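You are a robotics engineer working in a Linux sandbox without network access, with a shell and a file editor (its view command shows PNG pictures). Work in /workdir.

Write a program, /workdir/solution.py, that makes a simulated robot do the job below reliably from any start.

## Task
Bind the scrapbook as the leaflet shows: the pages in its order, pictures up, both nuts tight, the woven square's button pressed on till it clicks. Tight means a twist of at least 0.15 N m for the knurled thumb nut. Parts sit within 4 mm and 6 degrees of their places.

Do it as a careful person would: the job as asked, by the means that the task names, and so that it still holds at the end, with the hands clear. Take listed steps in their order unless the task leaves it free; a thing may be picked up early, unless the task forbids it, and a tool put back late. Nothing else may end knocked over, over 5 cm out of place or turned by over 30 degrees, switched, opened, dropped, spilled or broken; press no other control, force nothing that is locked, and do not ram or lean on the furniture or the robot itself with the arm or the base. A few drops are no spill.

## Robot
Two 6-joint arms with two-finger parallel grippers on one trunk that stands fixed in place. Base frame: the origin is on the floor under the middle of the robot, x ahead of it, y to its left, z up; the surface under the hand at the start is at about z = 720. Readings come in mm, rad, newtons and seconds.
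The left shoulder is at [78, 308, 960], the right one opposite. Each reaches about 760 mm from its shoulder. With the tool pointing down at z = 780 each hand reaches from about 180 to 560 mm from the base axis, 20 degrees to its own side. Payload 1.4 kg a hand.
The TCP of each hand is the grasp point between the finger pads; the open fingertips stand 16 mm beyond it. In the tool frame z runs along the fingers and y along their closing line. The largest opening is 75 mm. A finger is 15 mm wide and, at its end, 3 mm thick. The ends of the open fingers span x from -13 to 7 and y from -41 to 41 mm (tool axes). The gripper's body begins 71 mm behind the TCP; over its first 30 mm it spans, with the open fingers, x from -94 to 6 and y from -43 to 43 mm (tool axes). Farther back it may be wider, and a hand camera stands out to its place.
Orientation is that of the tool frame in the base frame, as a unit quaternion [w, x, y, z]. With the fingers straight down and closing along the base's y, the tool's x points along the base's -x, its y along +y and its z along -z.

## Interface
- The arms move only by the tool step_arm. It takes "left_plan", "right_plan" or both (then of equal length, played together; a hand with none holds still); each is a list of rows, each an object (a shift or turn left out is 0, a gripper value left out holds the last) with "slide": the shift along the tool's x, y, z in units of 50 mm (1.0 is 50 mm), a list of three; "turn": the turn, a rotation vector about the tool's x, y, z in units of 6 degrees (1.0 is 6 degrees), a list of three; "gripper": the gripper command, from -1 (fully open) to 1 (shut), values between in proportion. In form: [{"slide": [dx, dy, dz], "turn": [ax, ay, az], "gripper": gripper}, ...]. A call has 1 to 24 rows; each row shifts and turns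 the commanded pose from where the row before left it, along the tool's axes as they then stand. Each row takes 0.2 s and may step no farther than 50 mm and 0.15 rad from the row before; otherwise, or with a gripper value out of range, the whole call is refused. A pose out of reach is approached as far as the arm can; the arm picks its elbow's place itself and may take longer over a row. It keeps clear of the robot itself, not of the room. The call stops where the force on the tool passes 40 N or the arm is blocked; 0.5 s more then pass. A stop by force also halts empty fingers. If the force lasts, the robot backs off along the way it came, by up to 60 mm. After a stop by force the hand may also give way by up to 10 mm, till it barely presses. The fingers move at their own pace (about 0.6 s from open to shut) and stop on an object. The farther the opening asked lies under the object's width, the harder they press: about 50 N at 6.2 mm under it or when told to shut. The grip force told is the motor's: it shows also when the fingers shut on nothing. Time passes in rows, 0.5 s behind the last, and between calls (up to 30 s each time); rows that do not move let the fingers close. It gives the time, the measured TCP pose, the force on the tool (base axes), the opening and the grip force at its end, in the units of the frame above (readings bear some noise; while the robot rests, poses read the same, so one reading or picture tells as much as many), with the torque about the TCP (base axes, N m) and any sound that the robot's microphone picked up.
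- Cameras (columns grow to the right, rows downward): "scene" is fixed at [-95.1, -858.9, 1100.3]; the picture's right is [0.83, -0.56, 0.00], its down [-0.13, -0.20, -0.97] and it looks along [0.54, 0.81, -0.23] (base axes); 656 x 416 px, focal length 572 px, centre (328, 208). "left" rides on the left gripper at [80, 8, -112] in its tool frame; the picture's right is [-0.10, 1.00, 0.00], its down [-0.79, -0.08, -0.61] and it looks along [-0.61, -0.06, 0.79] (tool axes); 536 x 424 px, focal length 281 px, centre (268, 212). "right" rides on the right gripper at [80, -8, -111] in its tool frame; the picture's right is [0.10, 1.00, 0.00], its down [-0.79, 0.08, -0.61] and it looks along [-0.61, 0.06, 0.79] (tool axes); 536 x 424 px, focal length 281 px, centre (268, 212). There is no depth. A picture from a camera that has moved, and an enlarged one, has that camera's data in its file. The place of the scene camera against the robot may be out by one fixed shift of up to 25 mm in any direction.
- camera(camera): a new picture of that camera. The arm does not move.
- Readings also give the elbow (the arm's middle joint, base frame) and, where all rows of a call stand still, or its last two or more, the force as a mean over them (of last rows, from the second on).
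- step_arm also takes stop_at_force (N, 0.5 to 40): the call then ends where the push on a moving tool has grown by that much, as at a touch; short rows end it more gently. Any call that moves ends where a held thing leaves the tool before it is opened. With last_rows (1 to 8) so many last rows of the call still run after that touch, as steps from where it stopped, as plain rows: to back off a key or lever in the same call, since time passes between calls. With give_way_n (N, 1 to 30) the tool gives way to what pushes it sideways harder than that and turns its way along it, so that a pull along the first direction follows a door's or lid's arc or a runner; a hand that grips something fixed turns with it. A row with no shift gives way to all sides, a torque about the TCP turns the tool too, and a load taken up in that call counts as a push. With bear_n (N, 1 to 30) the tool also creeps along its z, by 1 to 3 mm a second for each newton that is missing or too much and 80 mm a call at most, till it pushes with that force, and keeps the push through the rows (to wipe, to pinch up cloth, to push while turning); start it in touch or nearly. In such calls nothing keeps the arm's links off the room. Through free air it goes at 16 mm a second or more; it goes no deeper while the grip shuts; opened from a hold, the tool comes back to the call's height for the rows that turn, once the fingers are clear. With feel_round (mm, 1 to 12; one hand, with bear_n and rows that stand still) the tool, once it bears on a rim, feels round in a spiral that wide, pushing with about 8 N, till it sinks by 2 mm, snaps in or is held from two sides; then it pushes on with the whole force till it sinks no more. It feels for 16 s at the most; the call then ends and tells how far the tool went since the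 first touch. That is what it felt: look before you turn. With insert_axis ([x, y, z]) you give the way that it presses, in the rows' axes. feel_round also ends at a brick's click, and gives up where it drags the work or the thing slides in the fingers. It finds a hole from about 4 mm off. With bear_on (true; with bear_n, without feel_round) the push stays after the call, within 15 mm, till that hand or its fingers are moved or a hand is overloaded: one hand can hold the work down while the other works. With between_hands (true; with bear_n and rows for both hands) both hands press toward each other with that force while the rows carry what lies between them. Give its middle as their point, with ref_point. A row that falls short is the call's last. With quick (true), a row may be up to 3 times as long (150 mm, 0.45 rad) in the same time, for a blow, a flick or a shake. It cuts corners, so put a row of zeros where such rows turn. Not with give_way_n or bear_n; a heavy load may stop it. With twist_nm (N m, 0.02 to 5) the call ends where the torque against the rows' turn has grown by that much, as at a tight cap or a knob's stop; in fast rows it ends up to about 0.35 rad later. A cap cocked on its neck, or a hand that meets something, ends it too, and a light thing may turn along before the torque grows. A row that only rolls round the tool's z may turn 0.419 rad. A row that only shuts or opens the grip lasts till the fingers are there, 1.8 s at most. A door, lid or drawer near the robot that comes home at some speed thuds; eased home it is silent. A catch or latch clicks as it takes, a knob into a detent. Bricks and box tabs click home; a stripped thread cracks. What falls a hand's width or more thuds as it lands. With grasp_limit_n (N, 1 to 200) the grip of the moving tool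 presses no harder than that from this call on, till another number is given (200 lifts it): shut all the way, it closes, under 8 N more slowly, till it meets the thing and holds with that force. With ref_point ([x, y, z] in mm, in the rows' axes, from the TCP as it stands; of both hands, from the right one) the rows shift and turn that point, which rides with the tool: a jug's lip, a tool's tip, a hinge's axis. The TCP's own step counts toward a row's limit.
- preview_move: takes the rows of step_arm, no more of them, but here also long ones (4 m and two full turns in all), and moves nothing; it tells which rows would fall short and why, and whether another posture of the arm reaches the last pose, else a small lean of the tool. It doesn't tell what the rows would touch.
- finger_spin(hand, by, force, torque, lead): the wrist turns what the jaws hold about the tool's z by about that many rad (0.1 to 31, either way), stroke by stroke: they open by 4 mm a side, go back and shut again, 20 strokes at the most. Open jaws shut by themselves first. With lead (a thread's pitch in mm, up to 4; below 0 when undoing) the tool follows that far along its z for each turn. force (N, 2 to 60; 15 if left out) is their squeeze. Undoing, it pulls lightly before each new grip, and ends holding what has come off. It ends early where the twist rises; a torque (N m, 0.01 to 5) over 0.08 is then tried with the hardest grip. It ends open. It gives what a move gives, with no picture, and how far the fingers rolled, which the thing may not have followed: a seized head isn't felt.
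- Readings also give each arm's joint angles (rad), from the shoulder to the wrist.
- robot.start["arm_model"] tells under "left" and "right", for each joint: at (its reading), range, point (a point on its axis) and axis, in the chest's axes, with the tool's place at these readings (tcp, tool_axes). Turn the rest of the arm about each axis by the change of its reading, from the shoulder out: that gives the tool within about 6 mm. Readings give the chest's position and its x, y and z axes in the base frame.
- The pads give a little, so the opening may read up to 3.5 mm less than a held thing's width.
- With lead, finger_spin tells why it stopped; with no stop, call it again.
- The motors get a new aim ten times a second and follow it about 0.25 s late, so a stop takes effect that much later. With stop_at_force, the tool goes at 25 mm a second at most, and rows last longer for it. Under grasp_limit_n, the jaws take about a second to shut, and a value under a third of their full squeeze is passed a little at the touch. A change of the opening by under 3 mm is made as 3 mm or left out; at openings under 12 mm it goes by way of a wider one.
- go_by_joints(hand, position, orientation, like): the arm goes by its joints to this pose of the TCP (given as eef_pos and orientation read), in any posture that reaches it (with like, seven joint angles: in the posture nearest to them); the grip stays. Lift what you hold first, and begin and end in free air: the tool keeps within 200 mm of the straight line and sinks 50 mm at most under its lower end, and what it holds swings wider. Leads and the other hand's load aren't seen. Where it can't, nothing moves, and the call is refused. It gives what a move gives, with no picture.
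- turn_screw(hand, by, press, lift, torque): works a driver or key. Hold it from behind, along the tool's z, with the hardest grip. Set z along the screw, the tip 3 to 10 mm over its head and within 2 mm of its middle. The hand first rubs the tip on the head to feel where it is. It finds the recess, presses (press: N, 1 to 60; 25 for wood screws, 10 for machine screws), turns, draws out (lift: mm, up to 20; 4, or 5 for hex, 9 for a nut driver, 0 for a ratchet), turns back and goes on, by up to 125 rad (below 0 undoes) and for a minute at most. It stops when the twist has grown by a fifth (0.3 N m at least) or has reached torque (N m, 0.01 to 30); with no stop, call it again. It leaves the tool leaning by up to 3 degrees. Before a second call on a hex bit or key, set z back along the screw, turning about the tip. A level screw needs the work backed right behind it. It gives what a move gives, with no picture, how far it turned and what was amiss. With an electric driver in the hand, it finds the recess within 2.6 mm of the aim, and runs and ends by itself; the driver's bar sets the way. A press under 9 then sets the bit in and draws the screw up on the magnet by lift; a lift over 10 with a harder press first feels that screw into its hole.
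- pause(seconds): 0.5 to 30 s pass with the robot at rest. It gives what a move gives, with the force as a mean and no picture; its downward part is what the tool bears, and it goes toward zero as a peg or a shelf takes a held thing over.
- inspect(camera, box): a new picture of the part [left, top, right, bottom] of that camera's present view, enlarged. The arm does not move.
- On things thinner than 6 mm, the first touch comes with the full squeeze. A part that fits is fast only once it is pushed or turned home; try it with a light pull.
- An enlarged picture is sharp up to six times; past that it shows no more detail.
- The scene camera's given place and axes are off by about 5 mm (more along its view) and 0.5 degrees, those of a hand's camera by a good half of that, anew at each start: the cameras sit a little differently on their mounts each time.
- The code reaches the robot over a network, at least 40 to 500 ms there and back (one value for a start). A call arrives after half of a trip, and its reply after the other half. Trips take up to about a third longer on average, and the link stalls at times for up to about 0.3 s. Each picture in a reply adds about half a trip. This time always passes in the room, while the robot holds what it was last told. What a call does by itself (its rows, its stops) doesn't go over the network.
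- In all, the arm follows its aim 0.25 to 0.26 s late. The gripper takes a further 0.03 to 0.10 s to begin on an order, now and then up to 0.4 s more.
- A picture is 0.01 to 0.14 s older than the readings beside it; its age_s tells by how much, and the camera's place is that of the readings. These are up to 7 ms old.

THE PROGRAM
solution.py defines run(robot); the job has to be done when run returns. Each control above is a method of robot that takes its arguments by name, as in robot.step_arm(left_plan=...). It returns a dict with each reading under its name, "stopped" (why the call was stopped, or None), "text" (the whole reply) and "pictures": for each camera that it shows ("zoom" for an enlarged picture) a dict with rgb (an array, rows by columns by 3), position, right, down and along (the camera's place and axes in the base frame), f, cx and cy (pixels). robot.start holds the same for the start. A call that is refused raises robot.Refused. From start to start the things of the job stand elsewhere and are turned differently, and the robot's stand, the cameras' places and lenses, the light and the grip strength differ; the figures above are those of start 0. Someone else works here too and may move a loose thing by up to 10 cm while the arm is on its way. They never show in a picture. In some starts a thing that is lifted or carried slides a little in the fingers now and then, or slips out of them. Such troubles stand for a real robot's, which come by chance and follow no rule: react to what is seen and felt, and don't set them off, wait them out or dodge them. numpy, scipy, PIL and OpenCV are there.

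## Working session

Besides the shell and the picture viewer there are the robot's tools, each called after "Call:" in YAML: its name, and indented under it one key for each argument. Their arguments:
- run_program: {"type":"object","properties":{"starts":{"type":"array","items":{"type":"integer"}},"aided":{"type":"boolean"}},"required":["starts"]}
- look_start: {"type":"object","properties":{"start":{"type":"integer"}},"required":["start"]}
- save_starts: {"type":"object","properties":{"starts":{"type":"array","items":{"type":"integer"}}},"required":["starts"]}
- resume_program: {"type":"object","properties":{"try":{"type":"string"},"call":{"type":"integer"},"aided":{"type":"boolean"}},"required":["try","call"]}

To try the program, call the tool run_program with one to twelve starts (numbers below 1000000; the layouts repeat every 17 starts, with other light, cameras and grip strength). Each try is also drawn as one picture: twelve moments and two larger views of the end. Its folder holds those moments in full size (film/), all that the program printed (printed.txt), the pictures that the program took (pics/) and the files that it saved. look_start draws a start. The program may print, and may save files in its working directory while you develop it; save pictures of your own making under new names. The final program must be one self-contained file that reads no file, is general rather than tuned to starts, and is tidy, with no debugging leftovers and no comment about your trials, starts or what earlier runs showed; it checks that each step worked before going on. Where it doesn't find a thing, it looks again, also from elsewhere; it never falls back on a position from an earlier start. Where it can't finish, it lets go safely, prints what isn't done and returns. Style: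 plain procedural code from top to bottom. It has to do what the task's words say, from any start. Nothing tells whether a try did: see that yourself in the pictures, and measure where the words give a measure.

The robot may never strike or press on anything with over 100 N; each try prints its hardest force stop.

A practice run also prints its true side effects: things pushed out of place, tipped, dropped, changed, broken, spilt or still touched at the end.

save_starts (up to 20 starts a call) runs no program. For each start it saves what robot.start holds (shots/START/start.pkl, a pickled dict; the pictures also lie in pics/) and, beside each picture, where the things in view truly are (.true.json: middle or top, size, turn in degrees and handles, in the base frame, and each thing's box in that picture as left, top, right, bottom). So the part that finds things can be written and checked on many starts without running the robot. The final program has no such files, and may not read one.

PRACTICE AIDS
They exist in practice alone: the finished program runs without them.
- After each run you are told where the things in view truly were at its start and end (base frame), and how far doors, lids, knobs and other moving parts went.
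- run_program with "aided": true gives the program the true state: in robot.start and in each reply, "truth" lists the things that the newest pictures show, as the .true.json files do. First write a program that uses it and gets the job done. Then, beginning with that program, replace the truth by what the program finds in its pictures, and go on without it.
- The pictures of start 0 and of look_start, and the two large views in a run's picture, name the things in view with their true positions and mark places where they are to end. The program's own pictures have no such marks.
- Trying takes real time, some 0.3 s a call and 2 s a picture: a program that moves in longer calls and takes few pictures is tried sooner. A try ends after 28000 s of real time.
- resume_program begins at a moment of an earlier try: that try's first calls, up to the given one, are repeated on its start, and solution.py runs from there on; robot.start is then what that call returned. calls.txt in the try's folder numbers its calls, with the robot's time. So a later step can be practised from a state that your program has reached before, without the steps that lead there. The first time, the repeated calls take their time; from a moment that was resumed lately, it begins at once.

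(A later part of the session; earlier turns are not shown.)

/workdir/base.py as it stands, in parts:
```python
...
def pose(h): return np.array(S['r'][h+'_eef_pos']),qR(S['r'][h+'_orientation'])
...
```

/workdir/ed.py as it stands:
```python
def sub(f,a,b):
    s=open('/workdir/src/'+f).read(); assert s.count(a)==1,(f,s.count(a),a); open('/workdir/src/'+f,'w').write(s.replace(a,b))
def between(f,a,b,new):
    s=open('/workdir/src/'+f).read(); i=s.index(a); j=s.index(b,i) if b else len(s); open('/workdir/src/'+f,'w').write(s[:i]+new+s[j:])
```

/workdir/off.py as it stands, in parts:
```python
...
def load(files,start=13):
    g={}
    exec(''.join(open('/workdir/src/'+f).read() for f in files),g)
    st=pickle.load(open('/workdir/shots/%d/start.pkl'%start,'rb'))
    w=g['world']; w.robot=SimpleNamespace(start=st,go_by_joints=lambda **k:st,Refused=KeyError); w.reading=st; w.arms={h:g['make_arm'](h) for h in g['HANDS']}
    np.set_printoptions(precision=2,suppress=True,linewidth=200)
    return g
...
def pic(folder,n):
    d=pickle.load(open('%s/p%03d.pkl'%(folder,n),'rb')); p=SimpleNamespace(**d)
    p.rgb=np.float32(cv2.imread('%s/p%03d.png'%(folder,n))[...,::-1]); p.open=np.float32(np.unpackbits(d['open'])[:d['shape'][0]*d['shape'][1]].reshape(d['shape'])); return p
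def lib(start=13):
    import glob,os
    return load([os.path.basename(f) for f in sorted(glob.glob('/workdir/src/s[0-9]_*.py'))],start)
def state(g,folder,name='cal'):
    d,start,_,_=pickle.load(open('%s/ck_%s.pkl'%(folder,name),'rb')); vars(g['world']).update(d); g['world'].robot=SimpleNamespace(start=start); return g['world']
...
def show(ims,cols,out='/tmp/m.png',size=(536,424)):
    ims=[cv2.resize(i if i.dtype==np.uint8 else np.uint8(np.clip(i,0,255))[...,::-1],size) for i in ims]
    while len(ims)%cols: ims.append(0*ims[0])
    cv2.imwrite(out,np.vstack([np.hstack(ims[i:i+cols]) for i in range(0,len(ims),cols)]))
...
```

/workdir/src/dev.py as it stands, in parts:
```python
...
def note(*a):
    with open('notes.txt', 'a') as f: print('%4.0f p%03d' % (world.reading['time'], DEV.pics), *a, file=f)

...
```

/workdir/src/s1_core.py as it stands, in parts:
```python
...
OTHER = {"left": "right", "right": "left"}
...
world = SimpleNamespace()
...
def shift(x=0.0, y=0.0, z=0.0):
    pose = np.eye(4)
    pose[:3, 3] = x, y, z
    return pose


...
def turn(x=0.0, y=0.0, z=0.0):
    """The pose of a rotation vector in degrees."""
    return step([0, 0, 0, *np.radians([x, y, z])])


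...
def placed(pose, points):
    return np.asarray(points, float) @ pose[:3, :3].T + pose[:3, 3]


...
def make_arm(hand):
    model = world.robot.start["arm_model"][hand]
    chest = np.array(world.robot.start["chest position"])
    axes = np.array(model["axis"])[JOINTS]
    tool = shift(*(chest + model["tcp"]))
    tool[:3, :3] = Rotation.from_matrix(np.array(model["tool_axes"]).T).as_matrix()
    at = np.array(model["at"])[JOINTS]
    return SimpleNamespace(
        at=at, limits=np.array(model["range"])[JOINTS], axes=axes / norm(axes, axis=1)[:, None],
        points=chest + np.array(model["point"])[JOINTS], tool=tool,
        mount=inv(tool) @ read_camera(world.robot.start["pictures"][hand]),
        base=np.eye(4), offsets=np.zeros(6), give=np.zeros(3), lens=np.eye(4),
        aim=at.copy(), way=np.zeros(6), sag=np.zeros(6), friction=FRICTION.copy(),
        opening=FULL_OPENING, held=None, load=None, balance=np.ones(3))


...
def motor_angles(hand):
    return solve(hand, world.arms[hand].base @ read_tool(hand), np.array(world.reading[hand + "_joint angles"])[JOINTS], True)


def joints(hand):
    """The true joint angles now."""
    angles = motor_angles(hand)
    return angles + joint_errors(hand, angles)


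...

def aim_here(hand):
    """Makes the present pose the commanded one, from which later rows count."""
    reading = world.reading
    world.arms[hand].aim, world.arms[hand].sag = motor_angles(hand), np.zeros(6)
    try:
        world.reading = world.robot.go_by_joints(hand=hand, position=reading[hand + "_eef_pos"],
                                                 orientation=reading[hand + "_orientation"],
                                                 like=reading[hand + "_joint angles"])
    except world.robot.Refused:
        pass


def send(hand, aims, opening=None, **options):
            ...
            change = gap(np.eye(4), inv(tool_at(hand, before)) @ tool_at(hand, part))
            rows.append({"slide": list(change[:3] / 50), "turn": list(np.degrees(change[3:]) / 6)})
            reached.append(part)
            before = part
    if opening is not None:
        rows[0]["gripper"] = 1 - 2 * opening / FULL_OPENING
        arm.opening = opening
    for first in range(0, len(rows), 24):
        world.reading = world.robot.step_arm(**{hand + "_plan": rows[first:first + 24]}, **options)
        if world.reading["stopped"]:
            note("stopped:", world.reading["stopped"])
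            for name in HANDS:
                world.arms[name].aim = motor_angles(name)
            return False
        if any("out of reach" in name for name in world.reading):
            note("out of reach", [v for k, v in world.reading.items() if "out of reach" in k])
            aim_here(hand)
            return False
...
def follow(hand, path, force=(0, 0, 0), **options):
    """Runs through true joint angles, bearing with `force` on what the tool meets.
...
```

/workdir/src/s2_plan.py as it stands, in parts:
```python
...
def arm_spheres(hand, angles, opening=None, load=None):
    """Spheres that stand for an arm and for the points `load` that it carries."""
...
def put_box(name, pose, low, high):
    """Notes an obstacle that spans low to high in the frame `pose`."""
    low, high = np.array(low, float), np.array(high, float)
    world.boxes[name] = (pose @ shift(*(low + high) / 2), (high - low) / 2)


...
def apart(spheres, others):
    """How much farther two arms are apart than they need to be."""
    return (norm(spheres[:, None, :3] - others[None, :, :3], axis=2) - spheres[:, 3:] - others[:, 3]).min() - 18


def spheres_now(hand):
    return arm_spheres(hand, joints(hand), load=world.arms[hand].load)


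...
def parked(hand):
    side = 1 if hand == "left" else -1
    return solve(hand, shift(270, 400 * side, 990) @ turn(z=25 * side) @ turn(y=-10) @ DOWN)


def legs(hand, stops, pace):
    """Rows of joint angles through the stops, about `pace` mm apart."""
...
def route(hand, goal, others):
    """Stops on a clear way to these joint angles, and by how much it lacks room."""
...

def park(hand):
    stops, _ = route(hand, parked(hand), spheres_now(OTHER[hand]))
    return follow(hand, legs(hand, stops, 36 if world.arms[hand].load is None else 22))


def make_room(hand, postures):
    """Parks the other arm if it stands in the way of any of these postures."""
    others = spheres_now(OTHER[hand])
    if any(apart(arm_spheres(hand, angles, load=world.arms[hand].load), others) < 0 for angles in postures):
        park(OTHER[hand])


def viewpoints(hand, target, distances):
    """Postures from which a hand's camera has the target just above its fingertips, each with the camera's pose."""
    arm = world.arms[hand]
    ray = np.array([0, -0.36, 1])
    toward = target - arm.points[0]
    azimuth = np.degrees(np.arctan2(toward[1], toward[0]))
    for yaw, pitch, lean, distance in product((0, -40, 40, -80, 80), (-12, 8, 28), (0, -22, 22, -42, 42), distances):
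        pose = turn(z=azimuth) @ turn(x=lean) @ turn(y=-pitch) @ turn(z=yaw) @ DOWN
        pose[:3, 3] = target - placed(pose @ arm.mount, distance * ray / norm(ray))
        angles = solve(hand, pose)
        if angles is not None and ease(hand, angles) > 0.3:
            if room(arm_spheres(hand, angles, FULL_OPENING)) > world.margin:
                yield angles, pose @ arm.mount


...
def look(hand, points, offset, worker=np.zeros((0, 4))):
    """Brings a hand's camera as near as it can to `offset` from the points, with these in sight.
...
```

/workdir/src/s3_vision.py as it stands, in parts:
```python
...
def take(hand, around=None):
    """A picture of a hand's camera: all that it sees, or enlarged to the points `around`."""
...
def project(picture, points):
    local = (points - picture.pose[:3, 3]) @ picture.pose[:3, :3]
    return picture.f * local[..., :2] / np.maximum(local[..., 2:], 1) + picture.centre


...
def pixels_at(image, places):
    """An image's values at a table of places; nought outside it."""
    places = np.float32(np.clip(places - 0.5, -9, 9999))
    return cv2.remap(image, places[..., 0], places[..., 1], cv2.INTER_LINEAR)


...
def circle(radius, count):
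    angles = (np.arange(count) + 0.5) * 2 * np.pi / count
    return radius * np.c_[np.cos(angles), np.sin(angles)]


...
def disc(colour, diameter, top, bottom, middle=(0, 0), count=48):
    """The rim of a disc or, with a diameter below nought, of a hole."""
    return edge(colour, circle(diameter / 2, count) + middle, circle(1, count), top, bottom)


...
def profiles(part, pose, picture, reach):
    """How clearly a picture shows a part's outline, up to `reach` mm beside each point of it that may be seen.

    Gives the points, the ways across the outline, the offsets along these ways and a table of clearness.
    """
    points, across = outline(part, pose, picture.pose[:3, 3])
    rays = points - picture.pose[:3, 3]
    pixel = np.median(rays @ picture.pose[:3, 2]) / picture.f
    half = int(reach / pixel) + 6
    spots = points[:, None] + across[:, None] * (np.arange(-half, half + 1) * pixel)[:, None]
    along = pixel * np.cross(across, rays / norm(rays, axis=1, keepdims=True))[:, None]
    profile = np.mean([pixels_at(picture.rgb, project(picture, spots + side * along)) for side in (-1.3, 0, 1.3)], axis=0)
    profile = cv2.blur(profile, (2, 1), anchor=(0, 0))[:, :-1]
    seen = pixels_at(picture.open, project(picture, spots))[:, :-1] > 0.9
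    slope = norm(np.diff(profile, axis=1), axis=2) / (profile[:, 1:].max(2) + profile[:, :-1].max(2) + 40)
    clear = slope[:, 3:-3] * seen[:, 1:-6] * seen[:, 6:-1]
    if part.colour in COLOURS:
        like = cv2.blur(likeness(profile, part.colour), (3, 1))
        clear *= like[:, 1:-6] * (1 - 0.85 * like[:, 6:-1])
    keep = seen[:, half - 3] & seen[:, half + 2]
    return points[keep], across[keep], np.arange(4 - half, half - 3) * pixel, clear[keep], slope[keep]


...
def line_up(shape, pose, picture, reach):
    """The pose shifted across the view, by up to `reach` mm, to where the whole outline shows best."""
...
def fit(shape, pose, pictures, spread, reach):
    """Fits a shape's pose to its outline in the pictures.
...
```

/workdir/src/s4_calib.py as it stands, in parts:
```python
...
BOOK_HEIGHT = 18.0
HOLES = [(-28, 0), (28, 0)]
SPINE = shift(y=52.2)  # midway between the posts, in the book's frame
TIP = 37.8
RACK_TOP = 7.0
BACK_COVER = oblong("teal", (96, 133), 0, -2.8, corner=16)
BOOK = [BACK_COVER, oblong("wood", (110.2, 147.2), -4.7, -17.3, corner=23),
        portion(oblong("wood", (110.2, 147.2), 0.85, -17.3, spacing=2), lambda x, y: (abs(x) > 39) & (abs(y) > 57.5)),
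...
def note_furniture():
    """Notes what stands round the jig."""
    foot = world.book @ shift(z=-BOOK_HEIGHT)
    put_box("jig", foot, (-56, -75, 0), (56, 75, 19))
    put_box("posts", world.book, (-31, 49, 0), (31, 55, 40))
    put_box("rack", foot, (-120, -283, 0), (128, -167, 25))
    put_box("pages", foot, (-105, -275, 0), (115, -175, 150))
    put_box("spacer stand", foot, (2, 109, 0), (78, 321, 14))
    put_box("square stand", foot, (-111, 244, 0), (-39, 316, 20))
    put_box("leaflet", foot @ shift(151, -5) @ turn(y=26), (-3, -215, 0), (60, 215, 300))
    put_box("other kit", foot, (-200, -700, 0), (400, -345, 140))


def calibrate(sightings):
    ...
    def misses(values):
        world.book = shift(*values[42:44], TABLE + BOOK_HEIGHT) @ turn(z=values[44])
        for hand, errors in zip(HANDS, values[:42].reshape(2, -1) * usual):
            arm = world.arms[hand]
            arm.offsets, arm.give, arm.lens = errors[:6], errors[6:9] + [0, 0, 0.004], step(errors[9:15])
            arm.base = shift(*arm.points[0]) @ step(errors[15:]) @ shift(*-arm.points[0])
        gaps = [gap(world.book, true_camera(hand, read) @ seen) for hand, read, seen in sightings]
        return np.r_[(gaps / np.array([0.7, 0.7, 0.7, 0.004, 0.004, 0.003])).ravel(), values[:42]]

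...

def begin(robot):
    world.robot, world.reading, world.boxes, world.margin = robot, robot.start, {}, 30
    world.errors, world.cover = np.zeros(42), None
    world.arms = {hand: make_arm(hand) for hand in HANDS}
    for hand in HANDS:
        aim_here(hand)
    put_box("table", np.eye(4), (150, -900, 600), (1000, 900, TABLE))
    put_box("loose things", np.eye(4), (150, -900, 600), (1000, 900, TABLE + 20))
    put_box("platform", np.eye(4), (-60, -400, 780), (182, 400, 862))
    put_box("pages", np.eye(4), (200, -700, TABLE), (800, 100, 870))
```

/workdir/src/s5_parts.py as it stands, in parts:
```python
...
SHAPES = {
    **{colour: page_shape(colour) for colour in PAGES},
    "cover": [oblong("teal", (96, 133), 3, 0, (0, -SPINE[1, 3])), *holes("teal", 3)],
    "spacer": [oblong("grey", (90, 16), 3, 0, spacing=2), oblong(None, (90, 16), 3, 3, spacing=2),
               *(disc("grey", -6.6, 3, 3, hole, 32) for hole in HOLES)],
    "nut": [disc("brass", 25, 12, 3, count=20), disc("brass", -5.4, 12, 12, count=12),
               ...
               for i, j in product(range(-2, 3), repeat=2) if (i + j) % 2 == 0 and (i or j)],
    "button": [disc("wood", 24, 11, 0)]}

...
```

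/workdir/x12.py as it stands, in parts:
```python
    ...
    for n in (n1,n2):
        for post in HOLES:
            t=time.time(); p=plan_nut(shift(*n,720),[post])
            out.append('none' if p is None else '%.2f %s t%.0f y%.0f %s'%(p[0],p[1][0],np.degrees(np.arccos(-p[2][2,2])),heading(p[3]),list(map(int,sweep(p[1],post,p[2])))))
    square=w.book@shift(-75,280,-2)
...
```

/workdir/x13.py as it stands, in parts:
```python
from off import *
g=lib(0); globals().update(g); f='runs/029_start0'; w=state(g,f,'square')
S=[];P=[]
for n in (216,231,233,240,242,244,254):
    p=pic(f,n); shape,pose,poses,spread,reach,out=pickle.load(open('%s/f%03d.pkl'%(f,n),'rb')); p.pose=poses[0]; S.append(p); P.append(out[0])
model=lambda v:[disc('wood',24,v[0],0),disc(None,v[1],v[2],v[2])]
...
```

```bash
cd /workdir && cp -r src src_bak_0131
python3 - <<'E'
from ed import *
# ---- core
sub('s1_core.py','''def aim_here(hand):
    """Makes the present pose the commanded one, from which later rows count."""
    reading = world.reading
    world.arms[hand].aim, world.arms[hand].sag = motor_angles(hand), np.zeros(6)
    try:
        world.reading = world.robot.go_by_joints(hand=hand, position=reading[hand + "_eef_pos"],
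                                                 orientation=reading[hand + "_orientation"],
                                                 like=reading[hand + "_joint angles"])
''','''def heed(reply):
    """Keeps the readings of a reply, and any sound that it tells of."""
    world.reading = reply
    world.sounds += str(reply.get("heard", ""))


def aim_here(hand):
    """Makes the present pose the commanded one, from which later rows count."""
    reading = world.reading
    world.arms[hand].aim, world.arms[hand].sag = motor_angles(hand), np.zeros(6)
    try:
        heed(world.robot.go_by_joints(hand=hand, position=reading[hand + "_eef_pos"],
                                      orientation=reading[hand + "_orientation"], like=reading[hand + "_joint angles"]))
''')
sub('s1_core.py','''        world.reading = world.robot.step_arm(**{hand + "_plan": rows[first:first + 24]}, **options)
''','''        heed(world.robot.step_arm(**{hand + "_plan": rows[first:first + 24]}, **options))
        if world.reading.get("heard"): note("heard", world.reading["heard"])
''')
sub('s1_core.py','held=None, load=None, balance','held=None, load=None, grasped=0.0, balance')
# ---- plan
sub('s2_plan.py','''    arm = world.arms[hand]
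    make_room(hand, [goal])
''','''    if goal is None:
        return False
    arm = world.arms[hand]
    make_room(hand, goal)
''')
between('s2_plan.py','def park(hand):','def viewpoints','''def park(hand):
    if np.abs(joints(hand) - parked(hand)).max() > 0.08:
        stops, _ = route(hand, parked(hand), spheres_now(OTHER[hand]))
        follow(hand, legs(hand, stops, 36 if world.arms[hand].load is None else 22))


def make_room(hand, angles):
    """Parks the other arm if it stands in the way of this posture."""
    if apart(arm_spheres(hand, angles, load=world.arms[hand].load), spheres_now(OTHER[hand])) < 0:
        park(OTHER[hand])


''')
sub('s3_vision.py','pixel = np.median(rays @ picture.pose[:3, 2]) / picture.f','pixel = max(np.median(rays @ picture.pose[:3, 2]), 40) / picture.f')
# ---- calibration
sub('s4_calib.py','''    put_box("posts", world.book, (-31, 49, 0), (31, 55, 40))
''','''    for post in HOLES:
        put_box(post, world.book @ SPINE @ shift(*post), (-3, -3, 0), (3, 3, 40))
''')
sub('s4_calib.py','''    put_box("leaflet", foot @ shift(151, -5) @ turn(y=26), (-3, -215, 0), (60, 215, 300))
''','''    put_box("leaflet", world.book @ LEAFLET, (-6, -220, 0), (190, world.leaflet_end + 8, 300))
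''')
sub('s4_calib.py','''RACK_TOP = 7.0
''','''RACK_TOP = 7.0
LEAFLET = shift(154, 0, -BOOK_HEIGHT) @ turn(y=26)  # its foot in the book's frame, with z up its face
''')
sub('s4_calib.py','''def begin(robot):''','''def find_leaflet_end():
    """Finds where the white leaflet ends on the left, since things may lie close beside it."""
    ys = np.arange(110, 300)
    face = placed(world.book @ LEAFLET, [[(0, y, z) for y in ys] for z in range(4, 30, 3)])
    if look("left", face[::8, ::27].reshape(-1, 3), np.array([-130, 0, 230])):
        picture = take("left")
        light = np.log(pixels_at(picture.rgb, project(picture, face)).max(2).max(0) + 10)
        fall = np.convolve(light, np.repeat([-1, 1], 12) / 12, "valid")
        note("leaflet", fall.max(), ys[12 + fall.argmax()])
        if fall.max() > 0.12:
            world.leaflet_end = ys[12 + fall.argmax()]
            note_furniture()


def begin(robot):''')
sub('s4_calib.py','''    world.errors, world.cover = np.zeros(42), None
''','''    world.errors, world.sounds, world.leaflet_end = np.zeros(42), "", 240
    world.stack, world.cover = 1.5, None
''')
sub('s5_parts.py','''"button": [disc("wood", 24, 11, 0)]}''','''"button": [disc("wood", 24.4, 9.1, 0), disc(None, 24.4, 9.1, 9.1, count=24)]}''')
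E
cat > x16.py <<'E'
from off import *
g=lib(0); globals().update(g); f='runs/029_start0'; w=state(g,f,'square')
import glob
# leaflet end from existing left-hand pictures
ys=np.arange(110,300); face=placed(w.book@LEAFLET,[[(0,y,z) for y in ys] for z in range(4,30,3)])
ims=[]
for n in (212,215,220,225,230):
    p=pic(f,n); uv=project(p,face)
    light=np.log(pixels_at(p.rgb,uv).max(2).max(0)+10); fall=np.convolve(light,np.repeat([-1,1],12)/12,'valid')
    print(n,p.hand,(inv(w.book)@p.pose)[:3,3],fall.max(),ys[12+fall.argmax()])
    im=np.uint8(np.clip(p.rgb,0,255))[...,::-1].copy()
    for u in uv[::8,::10].reshape(-1,2): cv2.circle(im,tuple(np.int32(u).tolist()),1,(0,0,255),-1)
    ims.append(im)
show(ims,3)
for n in (161,163,211,213,214,216,218,219,221,222,226,231,233):
    p=pic(f,n); shape,pose,poses,spread,reach,out=pickle.load(open('%s/f%03d.pkl'%(f,n),'rb')); p.pose=poses[0]
    r=[]
    for k in ('button','nut'):
        q,sh=fit(SHAPES[k],line_up(SHAPES[k],pose,p,5),[p],(5,5,1.5,.5,.5,5),2); r.append('%s %.2f z %.1f'%(k,sh,q[2,3]-720))
    print(n,r)
E
python3 x16.py
```

```text
212 right [ 61.83 -44.68 259.01] 1.0885608990987137 189
215 right [-147.77  144.74  260.07] 0.8622271815935775 195
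220 right [ 67.46 120.47 260.71] 0.6662097573280333 249
225 left [-118.33  310.83  263.86] 0.08191955089569052 183
230 left [104.81 286.41 261.27] 0.6488331158955887 249
161 ['button 0.66 z 0.6', 'nut 0.83 z 0.5']
163 ['button 0.82 z 4.2', 'nut 0.91 z 0.1']
211 ['button 0.58 z 0.6', 'nut 0.73 z -0.6']
213 ['button 0.64 z 0.9', 'nut 0.85 z 0.7']
214 ['button 0.28 z 3.4', 'nut 0.27 z 2.2']
216 ['button 0.83 z -0.5', 'nut 0.48 z -1.9']
218 ['button 0.49 z 0.3', 'nut 0.75 z -1.5']
219 ['button 0.31 z 1.7', 'nut 0.34 z -0.5']
221 ['button 0.30 z 1.4', 'nut 0.46 z -1.4']
222 ['button 0.41 z 3.0', 'nut 0.45 z 1.4']
226 ['button 0.18 z 2.0', 'nut 0.46 z -3.3']
231 ['button 0.83 z -0.7', 'nut 0.54 z -2.3']
233 ['button 0.82 z 1.2', 'nut 0.66 z -3.4']
```

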